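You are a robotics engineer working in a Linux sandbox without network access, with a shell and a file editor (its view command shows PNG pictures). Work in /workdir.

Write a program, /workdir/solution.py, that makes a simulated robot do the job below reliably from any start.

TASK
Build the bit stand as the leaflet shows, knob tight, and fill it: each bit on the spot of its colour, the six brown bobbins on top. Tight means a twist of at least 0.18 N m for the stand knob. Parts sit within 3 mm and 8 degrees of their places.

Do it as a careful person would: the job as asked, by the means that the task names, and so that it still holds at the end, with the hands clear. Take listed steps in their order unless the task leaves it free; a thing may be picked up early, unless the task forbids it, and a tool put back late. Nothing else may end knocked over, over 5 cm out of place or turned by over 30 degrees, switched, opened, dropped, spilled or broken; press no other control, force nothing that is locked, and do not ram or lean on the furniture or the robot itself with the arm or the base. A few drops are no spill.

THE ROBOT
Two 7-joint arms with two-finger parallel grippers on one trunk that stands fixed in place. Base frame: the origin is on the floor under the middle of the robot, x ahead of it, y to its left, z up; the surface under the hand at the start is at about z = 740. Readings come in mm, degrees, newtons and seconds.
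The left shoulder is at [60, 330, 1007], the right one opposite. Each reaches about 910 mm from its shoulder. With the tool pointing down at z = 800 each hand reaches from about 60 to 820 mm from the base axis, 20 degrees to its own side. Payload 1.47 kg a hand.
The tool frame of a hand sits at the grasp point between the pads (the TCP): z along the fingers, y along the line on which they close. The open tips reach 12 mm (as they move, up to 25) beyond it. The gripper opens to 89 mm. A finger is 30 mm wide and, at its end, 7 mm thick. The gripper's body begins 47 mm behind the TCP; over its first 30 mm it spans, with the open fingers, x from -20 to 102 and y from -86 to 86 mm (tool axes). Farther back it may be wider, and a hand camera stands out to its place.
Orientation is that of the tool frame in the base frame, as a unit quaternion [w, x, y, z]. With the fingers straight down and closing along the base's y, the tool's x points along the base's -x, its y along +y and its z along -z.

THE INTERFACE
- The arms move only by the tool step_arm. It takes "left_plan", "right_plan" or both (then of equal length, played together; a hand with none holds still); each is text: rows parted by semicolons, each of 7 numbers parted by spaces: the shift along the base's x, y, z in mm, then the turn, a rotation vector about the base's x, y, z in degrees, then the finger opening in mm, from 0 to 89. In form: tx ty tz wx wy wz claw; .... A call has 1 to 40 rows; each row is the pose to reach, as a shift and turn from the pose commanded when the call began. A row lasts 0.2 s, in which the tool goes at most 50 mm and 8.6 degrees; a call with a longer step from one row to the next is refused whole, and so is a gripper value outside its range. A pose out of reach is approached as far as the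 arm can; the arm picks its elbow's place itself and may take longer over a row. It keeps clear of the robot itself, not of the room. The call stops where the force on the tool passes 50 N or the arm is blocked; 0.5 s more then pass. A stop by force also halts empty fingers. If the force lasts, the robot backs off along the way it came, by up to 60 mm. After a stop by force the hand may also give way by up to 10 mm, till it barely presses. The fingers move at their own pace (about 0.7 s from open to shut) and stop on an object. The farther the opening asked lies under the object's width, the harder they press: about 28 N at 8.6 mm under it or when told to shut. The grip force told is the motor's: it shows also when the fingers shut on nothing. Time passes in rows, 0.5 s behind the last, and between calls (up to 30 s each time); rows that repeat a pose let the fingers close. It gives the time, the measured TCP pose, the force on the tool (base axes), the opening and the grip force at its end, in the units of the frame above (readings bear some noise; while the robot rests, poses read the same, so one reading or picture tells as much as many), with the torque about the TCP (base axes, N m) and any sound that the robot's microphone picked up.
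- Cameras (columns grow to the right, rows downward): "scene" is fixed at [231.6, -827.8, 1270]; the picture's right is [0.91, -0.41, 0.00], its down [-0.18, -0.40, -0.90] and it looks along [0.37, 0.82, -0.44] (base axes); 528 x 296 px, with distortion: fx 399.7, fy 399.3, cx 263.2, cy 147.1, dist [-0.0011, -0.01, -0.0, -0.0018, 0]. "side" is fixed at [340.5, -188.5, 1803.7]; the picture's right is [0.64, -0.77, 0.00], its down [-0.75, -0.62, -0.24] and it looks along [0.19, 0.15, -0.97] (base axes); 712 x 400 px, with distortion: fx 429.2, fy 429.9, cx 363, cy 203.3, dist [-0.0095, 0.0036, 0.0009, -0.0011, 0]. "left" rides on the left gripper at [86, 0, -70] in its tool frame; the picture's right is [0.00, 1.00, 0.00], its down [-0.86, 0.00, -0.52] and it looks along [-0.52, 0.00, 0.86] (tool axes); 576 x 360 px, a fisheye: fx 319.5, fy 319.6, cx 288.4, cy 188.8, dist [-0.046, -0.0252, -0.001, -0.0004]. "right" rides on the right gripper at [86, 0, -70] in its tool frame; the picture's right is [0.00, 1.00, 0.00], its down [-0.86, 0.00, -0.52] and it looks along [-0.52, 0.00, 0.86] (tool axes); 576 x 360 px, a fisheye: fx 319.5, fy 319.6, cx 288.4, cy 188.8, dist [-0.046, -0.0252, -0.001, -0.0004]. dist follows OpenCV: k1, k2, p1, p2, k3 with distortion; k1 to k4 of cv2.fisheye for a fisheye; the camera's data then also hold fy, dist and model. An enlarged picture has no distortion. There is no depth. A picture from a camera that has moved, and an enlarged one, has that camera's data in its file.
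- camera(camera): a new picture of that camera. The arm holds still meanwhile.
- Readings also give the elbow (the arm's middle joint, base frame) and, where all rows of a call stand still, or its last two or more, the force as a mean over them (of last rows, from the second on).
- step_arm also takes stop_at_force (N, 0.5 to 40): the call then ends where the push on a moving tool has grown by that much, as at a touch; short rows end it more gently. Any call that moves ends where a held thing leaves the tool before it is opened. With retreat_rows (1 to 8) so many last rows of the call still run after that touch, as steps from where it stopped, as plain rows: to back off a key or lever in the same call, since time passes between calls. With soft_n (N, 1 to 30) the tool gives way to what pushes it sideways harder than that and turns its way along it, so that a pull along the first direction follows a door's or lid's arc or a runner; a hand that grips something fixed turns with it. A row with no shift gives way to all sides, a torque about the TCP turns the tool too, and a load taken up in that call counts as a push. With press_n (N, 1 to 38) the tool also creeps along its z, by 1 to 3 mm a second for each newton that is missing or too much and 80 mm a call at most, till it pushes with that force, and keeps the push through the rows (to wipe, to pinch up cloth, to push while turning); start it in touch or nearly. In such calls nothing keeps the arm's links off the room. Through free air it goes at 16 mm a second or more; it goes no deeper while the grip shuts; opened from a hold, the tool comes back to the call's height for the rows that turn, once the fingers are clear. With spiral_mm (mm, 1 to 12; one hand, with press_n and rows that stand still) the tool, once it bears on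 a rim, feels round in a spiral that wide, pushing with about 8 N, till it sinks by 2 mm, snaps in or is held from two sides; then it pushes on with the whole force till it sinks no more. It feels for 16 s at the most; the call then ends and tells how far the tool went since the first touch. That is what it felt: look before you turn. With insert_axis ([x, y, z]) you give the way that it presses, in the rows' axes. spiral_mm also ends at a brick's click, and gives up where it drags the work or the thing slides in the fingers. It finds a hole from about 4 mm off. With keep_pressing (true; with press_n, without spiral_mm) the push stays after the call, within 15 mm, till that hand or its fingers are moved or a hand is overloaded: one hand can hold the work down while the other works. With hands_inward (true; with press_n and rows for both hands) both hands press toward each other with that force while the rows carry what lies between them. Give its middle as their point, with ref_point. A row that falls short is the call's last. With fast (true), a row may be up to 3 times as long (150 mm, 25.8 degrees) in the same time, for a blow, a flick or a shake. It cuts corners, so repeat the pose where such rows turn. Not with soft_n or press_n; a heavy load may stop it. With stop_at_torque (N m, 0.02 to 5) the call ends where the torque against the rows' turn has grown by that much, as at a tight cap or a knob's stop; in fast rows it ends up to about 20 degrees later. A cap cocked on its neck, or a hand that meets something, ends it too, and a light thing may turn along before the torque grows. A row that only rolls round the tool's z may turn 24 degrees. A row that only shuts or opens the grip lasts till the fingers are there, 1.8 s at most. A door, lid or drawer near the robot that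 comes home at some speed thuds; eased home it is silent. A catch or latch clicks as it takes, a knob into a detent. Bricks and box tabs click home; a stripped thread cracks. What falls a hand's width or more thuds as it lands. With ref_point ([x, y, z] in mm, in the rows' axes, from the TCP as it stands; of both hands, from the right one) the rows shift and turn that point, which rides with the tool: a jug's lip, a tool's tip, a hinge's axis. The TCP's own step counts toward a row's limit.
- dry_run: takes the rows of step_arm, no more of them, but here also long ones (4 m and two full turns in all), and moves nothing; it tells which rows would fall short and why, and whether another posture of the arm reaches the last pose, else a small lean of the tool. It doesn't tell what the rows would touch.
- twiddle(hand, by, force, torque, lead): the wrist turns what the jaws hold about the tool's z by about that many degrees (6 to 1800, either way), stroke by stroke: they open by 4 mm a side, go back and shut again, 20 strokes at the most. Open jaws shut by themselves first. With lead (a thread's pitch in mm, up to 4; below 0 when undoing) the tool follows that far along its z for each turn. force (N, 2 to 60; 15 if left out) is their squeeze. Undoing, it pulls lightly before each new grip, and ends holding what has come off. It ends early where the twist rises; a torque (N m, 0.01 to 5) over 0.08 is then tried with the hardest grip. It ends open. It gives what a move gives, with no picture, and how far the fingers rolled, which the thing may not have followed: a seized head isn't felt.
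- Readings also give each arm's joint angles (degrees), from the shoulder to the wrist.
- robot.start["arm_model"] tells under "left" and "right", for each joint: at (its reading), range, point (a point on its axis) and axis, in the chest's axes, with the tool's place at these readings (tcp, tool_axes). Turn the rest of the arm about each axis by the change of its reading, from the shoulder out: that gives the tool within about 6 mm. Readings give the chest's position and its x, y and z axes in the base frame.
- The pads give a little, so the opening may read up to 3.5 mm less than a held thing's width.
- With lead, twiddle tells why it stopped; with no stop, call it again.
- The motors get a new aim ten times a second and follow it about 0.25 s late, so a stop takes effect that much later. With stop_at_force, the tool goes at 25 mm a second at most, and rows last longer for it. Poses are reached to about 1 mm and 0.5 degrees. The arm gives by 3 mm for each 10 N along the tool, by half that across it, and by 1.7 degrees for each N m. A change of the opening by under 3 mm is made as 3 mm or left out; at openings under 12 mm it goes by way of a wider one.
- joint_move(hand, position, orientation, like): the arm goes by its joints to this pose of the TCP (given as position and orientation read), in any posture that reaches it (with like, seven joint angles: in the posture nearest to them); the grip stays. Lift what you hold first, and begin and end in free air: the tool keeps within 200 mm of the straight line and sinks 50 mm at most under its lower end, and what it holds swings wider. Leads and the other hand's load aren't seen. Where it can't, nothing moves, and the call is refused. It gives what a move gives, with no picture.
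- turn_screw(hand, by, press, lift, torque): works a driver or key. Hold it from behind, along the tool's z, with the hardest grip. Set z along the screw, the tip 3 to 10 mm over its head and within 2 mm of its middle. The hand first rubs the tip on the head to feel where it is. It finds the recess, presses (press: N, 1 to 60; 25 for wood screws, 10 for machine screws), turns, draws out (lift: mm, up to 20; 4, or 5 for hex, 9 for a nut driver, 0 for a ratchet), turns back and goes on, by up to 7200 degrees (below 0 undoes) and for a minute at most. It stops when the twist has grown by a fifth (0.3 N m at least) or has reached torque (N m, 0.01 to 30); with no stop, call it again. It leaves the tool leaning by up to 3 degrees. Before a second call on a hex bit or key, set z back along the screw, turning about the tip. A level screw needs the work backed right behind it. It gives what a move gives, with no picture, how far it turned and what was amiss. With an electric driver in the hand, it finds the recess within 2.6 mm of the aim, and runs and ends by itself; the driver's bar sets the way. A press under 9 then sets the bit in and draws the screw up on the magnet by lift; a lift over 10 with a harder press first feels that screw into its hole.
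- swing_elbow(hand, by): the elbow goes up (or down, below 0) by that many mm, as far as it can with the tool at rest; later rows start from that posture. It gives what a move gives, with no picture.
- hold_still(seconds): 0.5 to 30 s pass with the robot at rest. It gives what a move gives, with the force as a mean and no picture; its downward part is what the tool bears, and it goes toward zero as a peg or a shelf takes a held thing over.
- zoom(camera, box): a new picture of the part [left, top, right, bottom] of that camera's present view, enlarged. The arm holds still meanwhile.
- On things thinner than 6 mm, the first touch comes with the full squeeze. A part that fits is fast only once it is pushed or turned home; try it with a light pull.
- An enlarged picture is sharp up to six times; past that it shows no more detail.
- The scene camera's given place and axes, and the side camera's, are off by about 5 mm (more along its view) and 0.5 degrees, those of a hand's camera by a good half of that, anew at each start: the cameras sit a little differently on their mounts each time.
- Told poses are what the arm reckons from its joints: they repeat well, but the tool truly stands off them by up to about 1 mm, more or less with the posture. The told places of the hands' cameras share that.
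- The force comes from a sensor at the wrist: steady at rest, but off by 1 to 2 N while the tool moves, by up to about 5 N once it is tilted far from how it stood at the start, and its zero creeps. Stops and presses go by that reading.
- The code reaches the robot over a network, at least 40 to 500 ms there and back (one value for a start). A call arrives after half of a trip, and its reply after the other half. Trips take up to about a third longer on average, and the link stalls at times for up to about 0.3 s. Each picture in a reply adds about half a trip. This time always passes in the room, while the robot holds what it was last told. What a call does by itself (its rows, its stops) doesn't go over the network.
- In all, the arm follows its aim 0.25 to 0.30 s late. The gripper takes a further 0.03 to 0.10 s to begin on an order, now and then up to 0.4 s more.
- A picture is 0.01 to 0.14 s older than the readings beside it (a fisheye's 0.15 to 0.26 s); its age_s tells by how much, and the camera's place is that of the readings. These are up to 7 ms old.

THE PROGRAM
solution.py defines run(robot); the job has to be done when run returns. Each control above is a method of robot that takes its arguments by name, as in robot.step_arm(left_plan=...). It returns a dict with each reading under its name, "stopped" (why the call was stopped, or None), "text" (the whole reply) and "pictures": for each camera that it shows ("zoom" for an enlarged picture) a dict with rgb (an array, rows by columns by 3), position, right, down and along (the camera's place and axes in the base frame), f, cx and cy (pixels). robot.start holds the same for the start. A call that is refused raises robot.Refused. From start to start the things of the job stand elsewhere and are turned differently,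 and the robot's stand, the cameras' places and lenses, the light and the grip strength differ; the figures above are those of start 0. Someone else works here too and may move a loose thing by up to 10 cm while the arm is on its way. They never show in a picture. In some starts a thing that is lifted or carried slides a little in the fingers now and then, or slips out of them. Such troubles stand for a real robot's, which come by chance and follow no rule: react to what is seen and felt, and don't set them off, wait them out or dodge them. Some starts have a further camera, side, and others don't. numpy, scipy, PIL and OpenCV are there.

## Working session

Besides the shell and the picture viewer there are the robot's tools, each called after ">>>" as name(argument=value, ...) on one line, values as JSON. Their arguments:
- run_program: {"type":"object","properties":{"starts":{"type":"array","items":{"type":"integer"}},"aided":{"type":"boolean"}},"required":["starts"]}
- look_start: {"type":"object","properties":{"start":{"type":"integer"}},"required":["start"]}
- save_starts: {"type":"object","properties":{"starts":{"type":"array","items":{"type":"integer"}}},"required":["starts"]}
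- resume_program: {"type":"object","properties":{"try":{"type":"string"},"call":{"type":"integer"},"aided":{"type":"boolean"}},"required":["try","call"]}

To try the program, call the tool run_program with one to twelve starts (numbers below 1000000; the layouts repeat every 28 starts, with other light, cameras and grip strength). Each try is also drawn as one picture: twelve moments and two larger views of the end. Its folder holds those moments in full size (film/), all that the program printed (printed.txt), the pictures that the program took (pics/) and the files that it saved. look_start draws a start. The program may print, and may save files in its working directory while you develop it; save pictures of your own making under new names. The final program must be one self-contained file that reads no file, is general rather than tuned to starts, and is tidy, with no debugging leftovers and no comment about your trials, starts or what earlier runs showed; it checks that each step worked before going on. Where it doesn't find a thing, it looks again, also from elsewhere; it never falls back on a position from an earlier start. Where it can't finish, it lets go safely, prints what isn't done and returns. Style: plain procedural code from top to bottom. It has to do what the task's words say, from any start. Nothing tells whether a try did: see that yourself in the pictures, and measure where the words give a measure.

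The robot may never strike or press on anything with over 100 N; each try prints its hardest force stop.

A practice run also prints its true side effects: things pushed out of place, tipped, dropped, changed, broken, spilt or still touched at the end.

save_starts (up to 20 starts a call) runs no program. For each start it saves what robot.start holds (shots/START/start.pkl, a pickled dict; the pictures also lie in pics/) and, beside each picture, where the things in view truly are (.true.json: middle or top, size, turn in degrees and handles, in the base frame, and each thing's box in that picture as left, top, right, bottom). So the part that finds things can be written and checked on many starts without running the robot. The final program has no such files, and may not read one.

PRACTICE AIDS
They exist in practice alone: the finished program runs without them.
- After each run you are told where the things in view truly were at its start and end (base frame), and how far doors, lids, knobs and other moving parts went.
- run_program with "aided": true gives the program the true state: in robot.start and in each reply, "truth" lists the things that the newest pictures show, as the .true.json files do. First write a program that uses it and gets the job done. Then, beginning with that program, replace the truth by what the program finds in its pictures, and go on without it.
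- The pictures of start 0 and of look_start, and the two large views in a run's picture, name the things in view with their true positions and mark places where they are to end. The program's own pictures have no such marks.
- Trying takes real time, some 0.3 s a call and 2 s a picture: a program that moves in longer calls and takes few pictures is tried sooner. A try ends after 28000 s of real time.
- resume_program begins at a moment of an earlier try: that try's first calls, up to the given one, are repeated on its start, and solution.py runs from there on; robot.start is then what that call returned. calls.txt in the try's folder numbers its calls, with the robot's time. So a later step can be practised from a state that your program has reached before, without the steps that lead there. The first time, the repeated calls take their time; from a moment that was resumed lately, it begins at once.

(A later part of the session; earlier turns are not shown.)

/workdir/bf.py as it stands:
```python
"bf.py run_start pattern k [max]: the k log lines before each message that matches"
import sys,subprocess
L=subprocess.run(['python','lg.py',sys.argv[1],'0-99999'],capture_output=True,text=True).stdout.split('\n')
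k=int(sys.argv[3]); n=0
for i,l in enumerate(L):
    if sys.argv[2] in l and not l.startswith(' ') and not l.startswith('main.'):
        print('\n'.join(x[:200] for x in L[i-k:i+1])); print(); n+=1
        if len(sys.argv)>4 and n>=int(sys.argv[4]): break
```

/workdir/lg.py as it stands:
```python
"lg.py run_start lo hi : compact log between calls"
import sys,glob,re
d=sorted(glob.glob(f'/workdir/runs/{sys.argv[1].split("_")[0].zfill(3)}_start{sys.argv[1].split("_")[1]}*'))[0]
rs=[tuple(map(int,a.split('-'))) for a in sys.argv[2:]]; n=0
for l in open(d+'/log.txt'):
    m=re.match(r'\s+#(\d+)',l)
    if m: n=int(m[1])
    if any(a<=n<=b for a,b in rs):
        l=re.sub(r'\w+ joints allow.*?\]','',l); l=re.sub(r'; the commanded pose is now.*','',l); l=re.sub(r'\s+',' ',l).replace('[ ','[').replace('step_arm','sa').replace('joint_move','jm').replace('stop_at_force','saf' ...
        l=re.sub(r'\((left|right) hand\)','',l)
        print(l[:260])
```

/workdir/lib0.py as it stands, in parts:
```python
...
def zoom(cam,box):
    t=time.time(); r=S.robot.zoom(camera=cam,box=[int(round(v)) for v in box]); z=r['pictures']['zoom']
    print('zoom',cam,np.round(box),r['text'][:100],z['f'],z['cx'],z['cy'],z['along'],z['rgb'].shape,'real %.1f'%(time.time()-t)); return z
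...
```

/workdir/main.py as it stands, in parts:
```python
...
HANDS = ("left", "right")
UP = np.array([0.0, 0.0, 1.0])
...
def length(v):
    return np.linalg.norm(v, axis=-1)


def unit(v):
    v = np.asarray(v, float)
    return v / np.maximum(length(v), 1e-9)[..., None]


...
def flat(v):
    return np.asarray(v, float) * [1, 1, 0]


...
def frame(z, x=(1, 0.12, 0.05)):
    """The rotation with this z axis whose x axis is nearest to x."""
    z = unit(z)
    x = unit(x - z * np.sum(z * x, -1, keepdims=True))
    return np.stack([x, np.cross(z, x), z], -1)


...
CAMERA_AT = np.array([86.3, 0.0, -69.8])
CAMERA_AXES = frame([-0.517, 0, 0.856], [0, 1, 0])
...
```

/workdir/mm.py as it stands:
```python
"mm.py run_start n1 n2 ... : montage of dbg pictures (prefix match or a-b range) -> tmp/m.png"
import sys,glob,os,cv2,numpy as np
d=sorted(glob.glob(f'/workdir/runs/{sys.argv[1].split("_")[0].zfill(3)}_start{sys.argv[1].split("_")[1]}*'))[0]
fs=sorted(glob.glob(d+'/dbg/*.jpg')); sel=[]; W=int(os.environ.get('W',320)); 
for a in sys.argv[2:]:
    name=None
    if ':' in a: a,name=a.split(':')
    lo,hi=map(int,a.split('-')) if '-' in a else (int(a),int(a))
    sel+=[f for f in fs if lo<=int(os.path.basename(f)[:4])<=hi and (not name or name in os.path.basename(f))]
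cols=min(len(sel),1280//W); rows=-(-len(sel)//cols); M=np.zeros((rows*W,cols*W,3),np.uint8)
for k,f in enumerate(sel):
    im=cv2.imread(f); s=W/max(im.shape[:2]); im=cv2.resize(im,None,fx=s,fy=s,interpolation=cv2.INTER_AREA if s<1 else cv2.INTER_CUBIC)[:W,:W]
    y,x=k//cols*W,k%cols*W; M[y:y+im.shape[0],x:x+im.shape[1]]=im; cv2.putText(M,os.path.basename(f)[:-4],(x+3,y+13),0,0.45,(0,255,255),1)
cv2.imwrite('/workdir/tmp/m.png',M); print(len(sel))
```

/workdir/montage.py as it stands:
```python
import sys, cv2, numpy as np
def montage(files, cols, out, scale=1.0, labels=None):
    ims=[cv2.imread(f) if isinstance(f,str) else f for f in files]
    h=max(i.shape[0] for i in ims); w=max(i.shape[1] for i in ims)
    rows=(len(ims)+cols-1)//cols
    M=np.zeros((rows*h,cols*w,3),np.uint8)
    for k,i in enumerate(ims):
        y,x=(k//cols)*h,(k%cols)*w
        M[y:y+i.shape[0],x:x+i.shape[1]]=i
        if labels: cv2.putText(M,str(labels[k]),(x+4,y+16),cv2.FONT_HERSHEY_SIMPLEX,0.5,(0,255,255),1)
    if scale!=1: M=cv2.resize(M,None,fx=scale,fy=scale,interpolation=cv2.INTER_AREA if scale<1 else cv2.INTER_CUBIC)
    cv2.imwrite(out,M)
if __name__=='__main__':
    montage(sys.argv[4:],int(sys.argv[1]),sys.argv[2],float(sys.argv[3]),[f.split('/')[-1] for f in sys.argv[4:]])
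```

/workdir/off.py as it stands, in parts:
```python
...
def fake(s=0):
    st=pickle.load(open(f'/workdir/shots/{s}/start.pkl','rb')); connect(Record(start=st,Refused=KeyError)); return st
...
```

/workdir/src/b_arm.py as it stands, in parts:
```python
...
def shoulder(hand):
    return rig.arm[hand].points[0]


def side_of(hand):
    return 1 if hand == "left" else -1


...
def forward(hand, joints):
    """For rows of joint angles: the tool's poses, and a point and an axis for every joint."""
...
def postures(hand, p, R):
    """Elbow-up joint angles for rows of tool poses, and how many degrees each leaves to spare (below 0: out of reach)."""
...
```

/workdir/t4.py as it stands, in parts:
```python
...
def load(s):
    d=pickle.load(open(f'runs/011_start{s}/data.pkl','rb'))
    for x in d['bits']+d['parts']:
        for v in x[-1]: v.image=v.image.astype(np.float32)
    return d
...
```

```bash
cd /workdir; for s in 3 12 5; do python - $s <<'E'
import re,sys
n=0
out=[]
for l in open(f'/workdir/runs/018_start{sys.argv[1]}/log.txt'):
    m=re.match(r'\s+#(\d+)',l)
    if m: n=int(m[1])
    if l.startswith('TRY'):
        v=re.findall(r'(?:push|spiral)\[([^]]*)\]',l)[-1].split(); out.append(f'{n+2}:'+','.join('%.0f'%float(x) for x in v))
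print(sys.argv[1],' '.join(out[:34]))
E
done; python lg.py 19_7 90-112 | cut -c1-190
```

```text
3 129:1,-0,-13 138:-0,0,-13 147:-1,0,-12 155:1,-0,-13 164:1,0,-13 173:2,-1,-12 182:0,0,-13 191:1,-0,-15 200:-1,-0,-13 210:-0,1,-13 219:-1,1,-13 227:-1,0,-12 235:6,-2,-5 317:2,-0,-13 324:2,-2,-15 334:-1,-1,-12 343:6,8,-14 352:4,9,-11 362:2,0,-15 373:1,-1,-14 382:-3,-1,-13 393:-3,-1,-11 403:-3,-1,-13 411:-1,-0,-12 420:-0,1,-12 430:-0,-1,-11 439:2,-0,-3 525:-0,0,-15
12 104:1,-1,-12 113:1,-0,-12 120:0,-0,-12 130:5,10,-13 138:-2,-1,-13 148:0,0,-12 155:-1,-0,-13 164:0,-0,-12 172:-1,-0,-12 181:1,0,-14 189:2,2,-15 273:0,-0,-13 281:3,-1,-14 289:0,0,-12 300:-3,-1,-12 307:-2,-1,-1 317:0,0,-11 325:-1,0,-12 333:-1,0,-12 342:-2,-0,-11 351:-5,-5,-2 404:1,-2,-13 413:1,-1,-13 422:-0,0,-13 430:4,9,-14 439:-4,-2,-16 449:-1,-6,-18 458:-2,0,-12 467:-9,-5,-19 478:-5,4,-17 488:0,8,-16 497:9,12,-19 507:0,2,-14 516:3,0,-14
5 101:-0,-0,-14 110:-1,-1,-14 119:1,-1,-15 130:2,-2,-14 139:2,-2,-15 150:2,3,-14 158:3,-4,-15 167:1,-3,-14 175:-4,-4,-15 187:-1,1,-9 199:1,-2,-14 213:-2,-7,-16 221:1,-0,-12 231:2,-3,-19 241:2,-0,-14 253:-1,-5,-14 303:-1,1,-14 310:-3,2,-19 389:0,-1,-14 399:1,3,-13 407:2,1,-12 418:5,-5,-11 427:3,1,-10 436:5,-4,-10 445:-4,0,-10 452:-3,-0,-10 460:-3,0,-11 470:5,-3,-11 479:3,4,-11 489:-1,4,-12
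 #91 sa l6 t165 p[580.1 -100.1 975.2] w14.8 g27.6 F[-1.3 -1.2 -1.3] M0.1 J[49 23 -6 96 -32 38 -118] 
 #92 jm l t169 p[550.4 -48.1 980.3] w14.8 g27.9 F[-1.3 -1.3 -1.4] M0.14 J[43 10 -4 116 -35 23 31] 
 #95 jm l t172 p[601.5 30.2 980.3] w14.8 g27.9 F[0.3 0.4 -0.6] M-0.05 J[21 10 7 117 34 22 -30] 
 fit find_base n[94, 97] d[0.82 0.14 0. ] t[0. 0. 0.08] s0.80 
 #98 jm l t176 p[496.4 -312.9 981. ] w14.8 g28.5 F[0.1 0. -0.7] M-0.04 J[57 42 -1 66 1 41 0] 
 #101 jm l t179 p[661.9 -269.1 975.2] w14.8 g27.3 F[-0.3 -0.7 0.5] M0.06 J[44 54 1 57 -1 21 0] 
 #104 jm l t182 p[706.6 -92.3 980.7] w14.8 g28.1 F[-0.5 -0.5 -1.2] M0.05 J[34 41 -1 69 1 39 -1] 
 #107 jm l t186 p[489.8 -87.7 980.6] w14.8 g28.2 F[0.3 0.2 -1.6] M-0.04 J[41 6 4 120 -1 23 0] 
 #110 jm l t190 p[484. 130.9 981.3] w14.8 g27.7 F[-0.4 -0.4 -1.4] M0.04 J[25 -18 0 146 0 21 0] 
```

```bash
cd /workdir; python lg.py 19_7 66-91 | cut -c1-190; W=256 python mm.py 19_7 76-92; cp tmp/m.png tmp/m1.png; W=256 python mm.py 18_12 104 130 273 430 467 478 488 497; cp tmp/m.png tmp/m2.png;  W=256 python mm.py 18_3 129 343; python -c "
import cv2,numpy as np
a,b,c=[cv2.imread(f'/workdir/tmp/{n}.png') for n in ('m1','m2','m')]
b[256:,768:768+c.shape[1]]=c
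w=1280
pad=lambda x:np.pad(x,((0,0),(0,w-x.shape[1]),(0,0)))
cv2.imwrite('/workdir/tmp/m.png',np.vstack([pad(a),pad(b)]))"
```

```text
 #68 jm l t116 p[670. 270.5 981. ] w88.7 g0.0 F[-2.2 -1.4 -1.1] M0.08 J[14 8 -8 118 -34 22 30] 
 #71 jm l t120 p[671.9 364.7 980.9] w88.7 g0.0 F[-1.3 -1.1 -1.4] M0.13 J[-10 8 5 118 34 22 -31] 
 stock 2.7s white73@725,274,757/0.1 blue63@719,309,758/0.1 
 plan_fitting 0.6s <kind=blue p=[718.59 309.02 757.51] R=[-0.67 -0.74 0.12] score=0.63> [[right, left], [left, <kind=blue p=[-11. 0. 18.5] R=[-0.57 0. -0.82] lean=35 station=0.00>, [714.28 3
 #74 sa l3 t126 p[672.2 364.7 980.4] w20.3 g0.2 F[-1.1 -0.5 -1.2] M0.09 J[-10 9 5 118 34 23 -30] 
 #75 jm l t129 p[691.4 308. 988.8] w20.3 g0.0 F[-1.6 -0.9 -1.3] M0.04 J[5 14 -2 106 -10 34 32] 
 #76 jm l t131 p[714.6 303.5 974.8] w20.3 g0.1 F[-3.2 -2.4 -0.6] M-0.06 J[20 22 -9 99 -56 46 96] 
 #77 sa l6 {'saf': 5} t138 p[713.9 305.4 810.2] w20.3 g0.1 F[-3.2 -2.9 -0.4] M-0.02 J[22 39 -14 101 -68 35 117] 
 fit hover_over n[79] d[-0.01 0.28 0. ] t[-1.43 1.28 -0.09] s0.66 
 fit hover_over n[79] d[0.01 0. 0. ] t[-0.03 0.03 0. ] s0.66 
 #80 sa l1 t141 p[714.8 304. 810.6] w20.3 g0.0 F[-2.5 -2.7 -0.6] M0.03 J[21 38 -13 100 -66 34 115] 
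 #81 sa l12 {'saf': 3} t144 p[714.9 304.6 778.3] w20.3 g0.1 F[-2.9 -2.9 -0.5] M-0.01 J[21 42 -14 99 -68 33 118] 
 #82 sa l3 t146 p[714.9 304.6 778.3] w15.1 g27.7 F[-3.1 -2.6 -0.7] M-0.03 J[21 42 -14 99 -68 33 118] 
 #83 sa l2 t147 p[714.5 304.8 827.5] w15.1 g27.7 F[-2.9 -2.5 -0.5] M-0.03 J[19 36 -11 101 -66 36 113] 
 fit check_grip n[85] d[-0.33 -0.3 0.01] t[-0.23 0.18 -0.11] s0.70 
 fit check_grip n[85] d[-0.4 -0.33 -3.47] t[2.8 -2.57 -0.13] s0.76 
 grip <kind=blue p=[-11.24 -0.04 18.33] R=[-0.57 -0. -0.82] lean=35 station=0.00 hand=left> 
 #86 sa l6 t150 p[714.8 305.2 974.3] w15.1 g28.2 F[-2.6 -2.4 -1. ] M-0.01 J[18 22 -7 99 -54 46 94] 
 #87 jm l t156 p[581.2 -99.6 975.6] w15.1 g27.5 F[-1.5 -0.9 -1.3] M0.08 J[48 23 -5 96 -32 38 -119] 
 #88 sa l6 {'saf': 5} t161 p[580.2 -99.6 869.2] w14.8 g28.2 F[-1.4 -0.9 -1.3] M0.09 J[50 32 -8 100 -40 26 -108] 
 fit check_grip n[90] d[0.06 -0.13 0.53] t[-12.05 5.46 0.33] s0.78 
 fit check_grip n[90] d[5. -0.45 -0.1 ] t[-12.21 6.15 0.44] s0.82 
 grip <kind=blue p=[-11.59 -0.17 17.93] R=[-0.61 0.21 -0.76] lean=35 station=0.00 hand=left> 
 fit sight_stand n[90] d[1.25 0.1 -0.05] t[0. 0. 0.01] s0.78 
blue bit: the blue part has turned in the fingers 
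 #91 sa l6 t165 p[580.1 -100.1 975.2] w14.8 g27.6 F[-1.3 -1.2 -1.3] M0.1 J[49 23 -6 96 -32 38 -118] 
3
8
2
```

View /workdir/tmp/m.png

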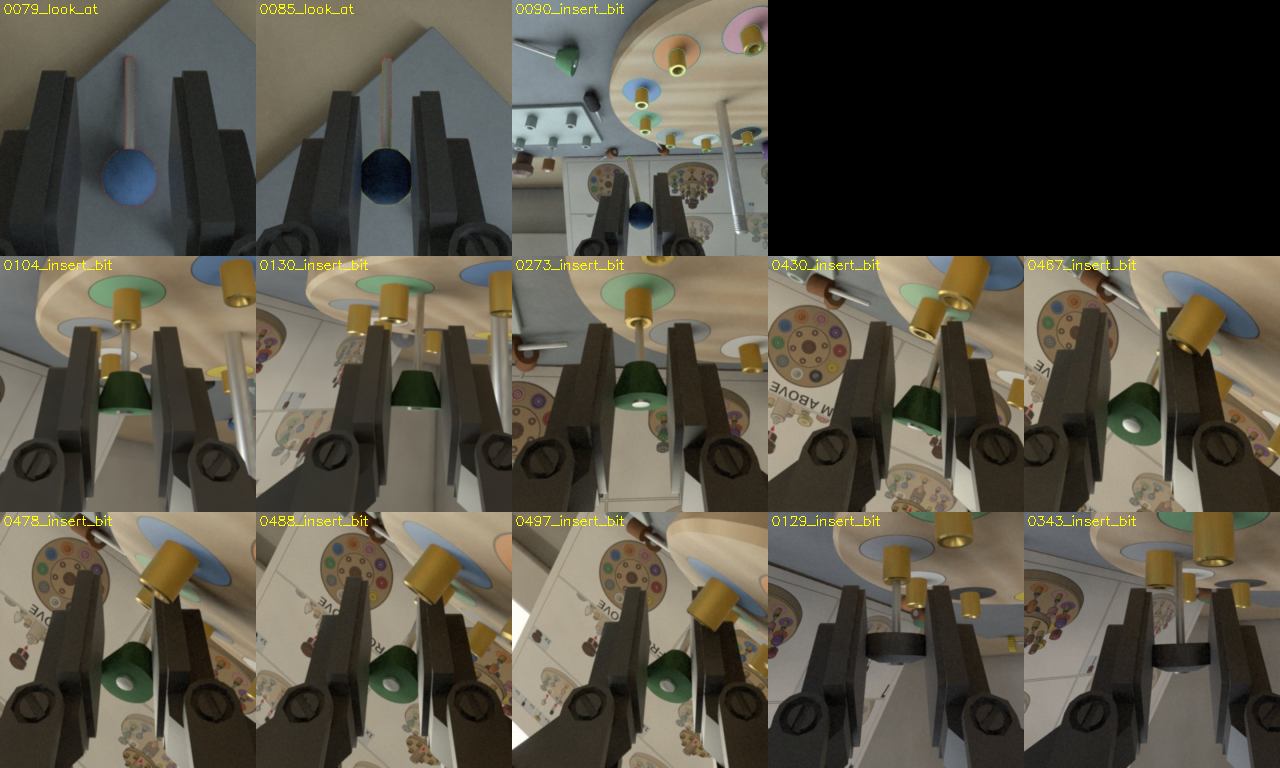

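```bash
cd /workdir; cat off.py | head -70; python bf.py 17_0 "out of the right" 3; python bf.py 17_3 "out of the left" 3;  python bf.py 17_0 "was refused" 4
```

```text
"offline helpers"
import pickle,numpy as np,cv2,time
import main as M
from main import *
from montage import montage
np.set_printoptions(precision=2,suppress=True,linewidth=200)
def fake(s=0):
    st=pickle.load(open(f'/workdir/shots/{s}/start.pkl','rb')); connect(Record(start=st,Refused=KeyError)); return st
def rgb_of(view,g=0.7): return np.clip((np.clip(np.exp(view.image)-12,0,255)[...,::-1]/255.)**g*255,0,255).astype(np.uint8).copy()
def draw(view,shape,p,R,im=None,col=(0,255,0),screens=()):
    if im is None: im=rgb_of(view)
    X,N=outline(view,shape,p,R,screens)
    for u,v in project(view,X): cv2.circle(im,(int(round(u)),int(round(v))),0,col,-1)
    return im

import glob,json,re
from PIL import Image
def rundir(tag): return sorted(glob.glob(f'/workdir/runs/{tag.split("_")[0].zfill(3)}_start{tag.split("_")[1]}*'))[0]
def restore(tag,n):
    d=rundir(tag); ks=sorted(int(f.split('/')[-1][:-4]) for f in glob.glob(d+'/state/*.pkl')); k=max([k for k in ks if k<=n] or ks[:1])
    w,r=pickle.load(open(f'{d}/state/{k}.pkl','rb')); vars(world).update(w); vars(rig).update(r)
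def picture(tag,n,hand,width):
    zs=[int(l.split()[0]) for l in open(rundir(tag)+'/calls.txt') if l.split()[-1]=='zoom']; fs=sorted(glob.glob(rundir(tag)+'/pics/*_zoom.json'),key=lambda f:int(f.split('/')[-1].split('_')[0]))
    f=fs[zs.index(n-(tag[:2]=='12')*sum(int(k)<n for k in re.findall(r'#(\d+) \w+ REFUSED',open(rundir(tag)+'/log.txt').read())))][:-5]; pic=json.load(open(f+'.json')); pic['rgb']=np.array(Image.open(f+'.png').convert('RGB'))
    rig.readings[hand+'_grip_width']=width; v=view_of(pic,hand); v.n=n; return v
def nums(s): return np.array(s.split(),float)
def sheet(ims,W=320,labels=None,out='/workdir/tmp/m.png'):
    ims=[cv2.resize(im,None,fx=W/max(im.shape[:2]),fy=W/max(im.shape[:2]),interpolation=cv2.INTER_AREA) for im in ims]; montage(ims,min(len(ims),1280//W),out,1,labels)
 plan_fitting 0.4s <kind=green p=[717.37 -41.01 757.95] R=[-0.94 -0.28 0.21] score=0.68> [[right, left], None] 
 plan_shifting 0.5s [right, <kind=green p=[-11. 0. 18.5] R=[-0.97 0. -0.26] lean=75 station=0>, [726.17 -35.57 776.83], z[0.09 -0.11 -0.99]] 
 #108 sa r3 t184 p[657.2 -16. 979.9] w24.4 g0.0 F[0.4 -0.2 0.1] M0.01 J[36 20 -7 104 -27 25 24] 
green bit: a pose is out of the right arm's reach 

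 plan_fitting 0.3s <kind=green p=[786.84 154.75 746.83] R=[0.6 -0.06 -0.8 ] score=0.59> [[left, right], None] 
 plan_shifting 0.3s [left, <kind=green p=[-11. 0. 20.] R=[0.5 0. 0.87] lean=-150 station=0>, [795.31 153.95 768.01], z[0.12 -0.01 -0.99]] 
 #151 sa l3 t267 p[738.3 215.4 980.8] w24.4 g0.0 F[0.4 0. 0.1] M0.0 J[2 22 7 100 26 26 -23] 
green bit: a pose is out of the left arm's reach 

 plan_fitting 0.3s <kind=green p=[786.9 155. 746.8] R=[0.59 -0.05 -0.8 ] score=0.55> [[left, right], None] 
 plan_shifting 0.3s [left, <kind=green p=[-13. 0. 18.5] R=[0.5 0. 0.87] lean=-150 station=0>, [797.63 154. 766.68], z[0.12 -0.01 -0.99]] 
 #621 sa l3 t1041 p[734. 199.6 978.8] w24.4 g0.1 F[0.3 0. -0.2] M0.05 J[5 21 6 102 18 23 -16] 
green bit: a pose is out of the left arm's reach 

 #446 jm r t838 p[516.4 14.1 1008.6] w25.6 g0.0 F[0.8 1. -0.5] M-0.13 J[53 9 -2 109 -51 59 80] 
 #447 jm REFUSED it found no way there; nothing moved 
 #447 jm r t840 p[460.9 125.9 1001.3] w25.6 g0.1 F[0.2 0.7 -1.1] M-0.11 J[68 17 -4 103 -62 63 100] 
 #448 jm REFUSED it found no way there; nothing moved 
red bit: jm was refused: it found no way there; nothing moved 
```

```bash
cd /workdir; cat > tmp/a.py <<'E'
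import sys; sys.path.insert(0,'/workdir')
from off import *
fake(0)
R=frame(-UP,[-1,0,0])
for x in (700,740,760,780,790,800,810):
  for z in (780,975):
    p=np.array([x,200,z]); j,s=postures('left',p,R); print(x,z,length(p-247*R[:,2]-shoulder('left')).round(),j[0].round(),s.round())
for h in HANDS:
  sd=side_of(h)
  for p in ([420,500*sd,1020],[460,480*sd,1010],[500,470*sd,1010]):
    p=np.array(p,float)
    for lean in (0.25,0.45,0.7):
        way=unit(flat([600,-10,0]-p)); R=frame(lean*way-UP,-way)
        j,s=postures(h,p,R)
        ray=(R.T@([600,-10,850]-p)-CAMERA_AT)@CAMERA_AXES
        print(h,p,lean,j[0].round(),s.round(),np.degrees(np.arctan2(ray[:2],ray[2])).round(),length(ray).round(), forward(h,j)[2][0,3].round())
E
python tmp/a.py; python -c "
import json,glob
f=sorted(glob.glob('runs/019_start0/pics/*zoom.png'))[-1]
from PIL import Image; print(Image.open(f).size)"
```

```text
700 780 654.0 [  12.   48.    0.   77.    0.   54. -169.] [6.]
700 975 688.0 [  12.   39.    0.   60.    0.   81. -169.] [6.]
740 780 693.0 [  11.   58.    0.   59.    0.   63. -169.] [6.]
740 975 725.0 [  11.   58.   -0.   27.    0.   94. -169.] [-99.]
760 780 712.0 [  11.   66.    0.   45.    0.   69. -169.] [6.]
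760 975 744.0 [  11.   63.   -0.   20.    0.   97. -169.] [-99.]
780 780 732.0 [  10.   74.   -0.   30.    0.   75. -170.] [-99.]
780 975 763.0 [  10.   63.   -0.   20.    0.   95. -170.] [-99.]
790 780 742.0 [  10.   77.   -0.   26.    0.   77. -170.] [-99.]
790 975 772.0 [  10.   64.   -0.   20.    0.   95. -170.] [-99.]
800 780 752.0 [  10.   77.   -0.   25.    0.   77. -170.] [-99.]
800 975 782.0 [  10.   64.   -0.   20.    0.   94. -170.] [-99.]
810 780 762.0 [  10.   77.   -0.   24.    0.   77. -170.] [-99.]
810 975 791.0 [  10.   64.   -0.   20.    0.   94. -170.] [-99.]
left [ 420.  500. 1020.] 0.25 [-32. -13.  -1. 122.  14.  75.  72.] [40.] [-0. 26.] 677.0 [  46.  322. 1304.]
left [ 420.  500. 1020.] 0.45 [-37. -11.  -1. 121.  23.  79.  65.] [32.] [-0. 18.] 678.0 [  58.  330. 1305.]
left [ 420.  500. 1020.] 0.7 [-43.  -7.  -1. 119.  32.  84.  58.] [20.] [-0.  9.] 675.0 [  72.  342. 1304.]
left [ 460.  480. 1010.] 0.25 [-27.  -8.  -1. 119.  14.  73.  74.] [26.] [ 0. 26.] 644.0 [  71.  336. 1304.]
left [ 460.  480. 1010.] 0.45 [-32.  -5.  -1. 117.  24.  77.  66.] [18.] [-0. 18.] 645.0 [  81.  344. 1303.]
left [ 460.  480. 1010.] 0.7 [-37.  -2.  -0. 115.  33.  82.  59.] [66.] [0. 9.] 643.0 [  94.  357. 1301.]
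left [ 500.  470. 1010.] 0.25 [-24.  -1.  -0. 111.  14.  73.  73.] [70.] [ 0. 26.] 626.0 [ 104.  350. 1301.]
left [ 500.  470. 1010.] 0.45 [-29.   2.   0. 109.  24.  78.  66.] [72.] [-0. 17.] 627.0 [ 113.  359. 1298.]
left [ 500.  470. 1010.] 0.7 [-34.   5.   1. 108.  32.  83.  60.] [73.] [-0.  8.] 624.0 [ 125.  374. 1294.]
right [ 420. -500. 1020.] 0.25 [-32. -13.  -1. 123.  14.  74.  73.] [40.] [ 0. 26.] 659.0 [  45. -322. 1304.]
right [ 420. -500. 1020.] 0.45 [-37. -11.  -1. 121.  23.  79.  65.] [33.] [ 0. 17.] 660.0 [  57. -329. 1305.]
right [ 420. -500. 1020.] 0.7 [-43.  -7.  -1. 120.  32.  84.  58.] [21.] [0. 8.] 657.0 [  71. -341. 1304.]
right [ 460. -480. 1010.] 0.25 [-27.  -8.  -1. 119.  14.  72.  74.] [26.] [ 0. 26.] 626.0 [  71. -336. 1304.]
right [ 460. -480. 1010.] 0.45 [-32.  -5.  -1. 117.  24.  76.  66.] [19.] [ 0. 17.] 627.0 [  80. -343. 1304.]
right [ 460. -480. 1010.] 0.7 [-38.  -2.  -0. 116.  33.  82.  60.] [65.] [0. 8.] 624.0 [  93. -356. 1302.]
right [ 500. -470. 1010.] 0.25 [-24.  -1.  -0. 111.  14.  73.  73.] [70.] [-0. 25.] 608.0 [ 103. -349. 1301.]
right [ 500. -470. 1010.] 0.45 [-29.   1.   0. 110.  24.  77.  66.] [71.] [-0. 17.] 608.0 [ 112. -359. 1298.]
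right [ 500. -470. 1010.] 0.7 [-34.   5.   1. 108.  33.  83.  60.] [73.] [-0.  8.] 605.0 [ 124. -373. 1294.]
(576, 576)
```

```bash
cd /workdir; python - <<'E'
import cv2,glob,numpy as np,pickle
ims=[]
for s in (0,1,3,7,12,13):
    st=pickle.load(open(f'shots/{s}/start.pkl','rb')); p=st['pictures']['scene']; im=cv2.resize(p['rgb'][...,::-1],(426,240)); cv2.putText(im,f"{s} {np.round(p['position'])}",(3,15),0,0.45,(0,255,255),1); ims.append(im)
cv2.imwrite('tmp/m.png',np.vstack([np.hstack(ims[:3]),np.hstack(ims[3:])]))
E
```

```text
(no output)
```

View /workdir/tmp/m.png

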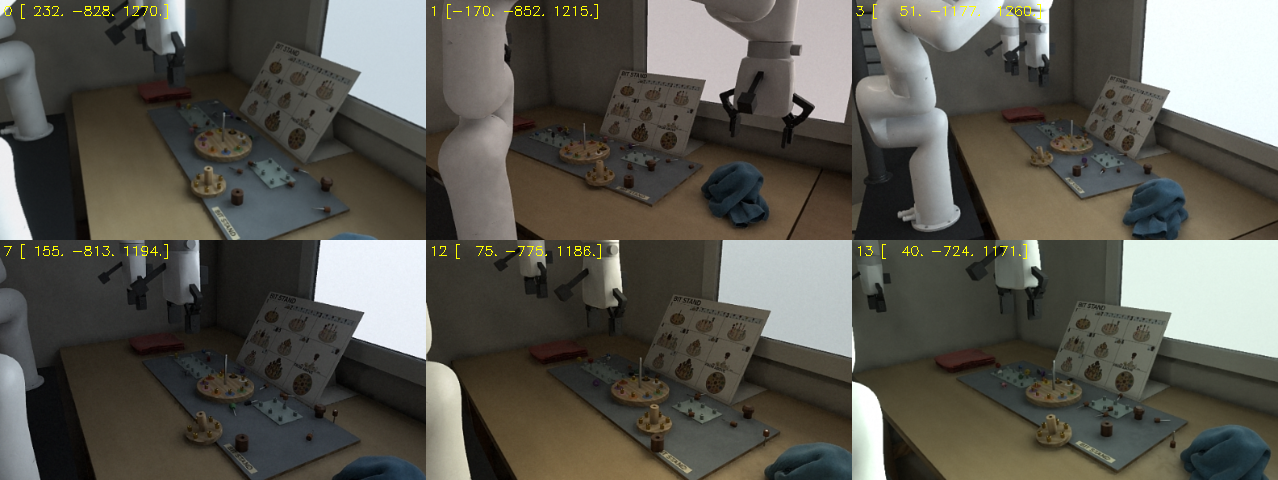

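```bash
cd /workdir; python - <<'E'
import pickle,numpy as np
np.set_printoptions(precision=0,suppress=True)
for s,pts in ((0,[(72,85),(200,70)]),(7,[(62,108),(235,92)]),(12,[(25,112),(205,92)]),(13,[(12,112)]),(3,[(100,103)])):
    p=pickle.load(open(f'shots/{s}/start.pkl','rb'))['pictures']['scene']; H,W=p['rgb'].shape[:2]
    for u,v in pts:
        u*=W/426; v*=H/240
        r=np.array(p['along'])+np.array(p['right'])*(u-p['cx'])/p['f']+np.array(p['down'])*(v-p['cy'])/p['f']; e=np.array(p['position']); print(s,e+r*(740-e[2])/r[2])
E
grep -h "left_position\|right_position" -r start0/*.txt 2>/dev/null | head -3; python - <<'E'
import pickle,glob
for s in range(14):
    try: st=pickle.load(open(f'/workdir/shots/{s}/start.pkl','rb')); print(s,st['left_position'],st['right_position'],st['chest position'])
    except Exception as e: pass
E
```

```text
0 [220. 771. 740.]
0 [865. 736. 740.]
7 [215. 689. 740.]
7 [1023.  544.  740.]
12 [213. 804. 740.]
12 [1051.  613.  740.]
13 [ 332. 1020.  740.]
3 [ 262. 1081.  740.]
0 [436.3, 154.4, 1052.2] [394.7, -241.6, 1077.8] [-0.0, 0.1, 1006.9]
1 [414.7, 204.0, 1058.3] [440.5, -678.8, 1005.3] [0.1, -0.0, 1006.9]
2 [370.3, 583.2, 1025.1] [410.1, -214.6, 1080.1] [-0.1, -0.0, 1006.9]
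3 [433.0, 162.5, 1056.0] [415.6, -203.6, 1075.3] [-0.1, 0.1, 1006.8]
4 [403.5, 227.2, 1045.6] [418.5, -197.9, 1023.2] [0.0, -0.0, 1006.9]
5 [409.1, 216.3, 1086.3] [361.0, -153.0, 1101.9] [-0.0, 0.1, 1006.9]
6 [428.2, 175.4, 1027.5] [362.8, -148.3, 1089.0] [0.0, 0.1, 1006.8]
7 [424.0, 185.9, 1003.4] [425.1, -183.4, 1022.5] [-0.1, 0.1, 1007.1]
8 [374.8, 577.4, 1079.1] [553.9, -247.6, 995.7] [-0.0, -0.0, 1007.0]
9 [323.3, 631.9, 1103.0] [375.0, -112.6, 1077.2] [-0.2, -0.1, 1007.0]
10 [434.0, 160.3, 1046.5] [410.2, -214.6, 1030.5] [0.1, 0.1, 1007.2]
11 [436.0, 261.3, 1020.4] [370.0, -127.4, 1098.3] [0.0, 0.0, 1006.9]
12 [413.3, 208.8, 1051.6] [439.1, -146.8, 1011.1] [0.1, -0.0, 1006.8]
13 [346.6, 610.0, 1006.1] [434.1, -161.1, 1069.4] [-0.0, 0.1, 1006.9]
```

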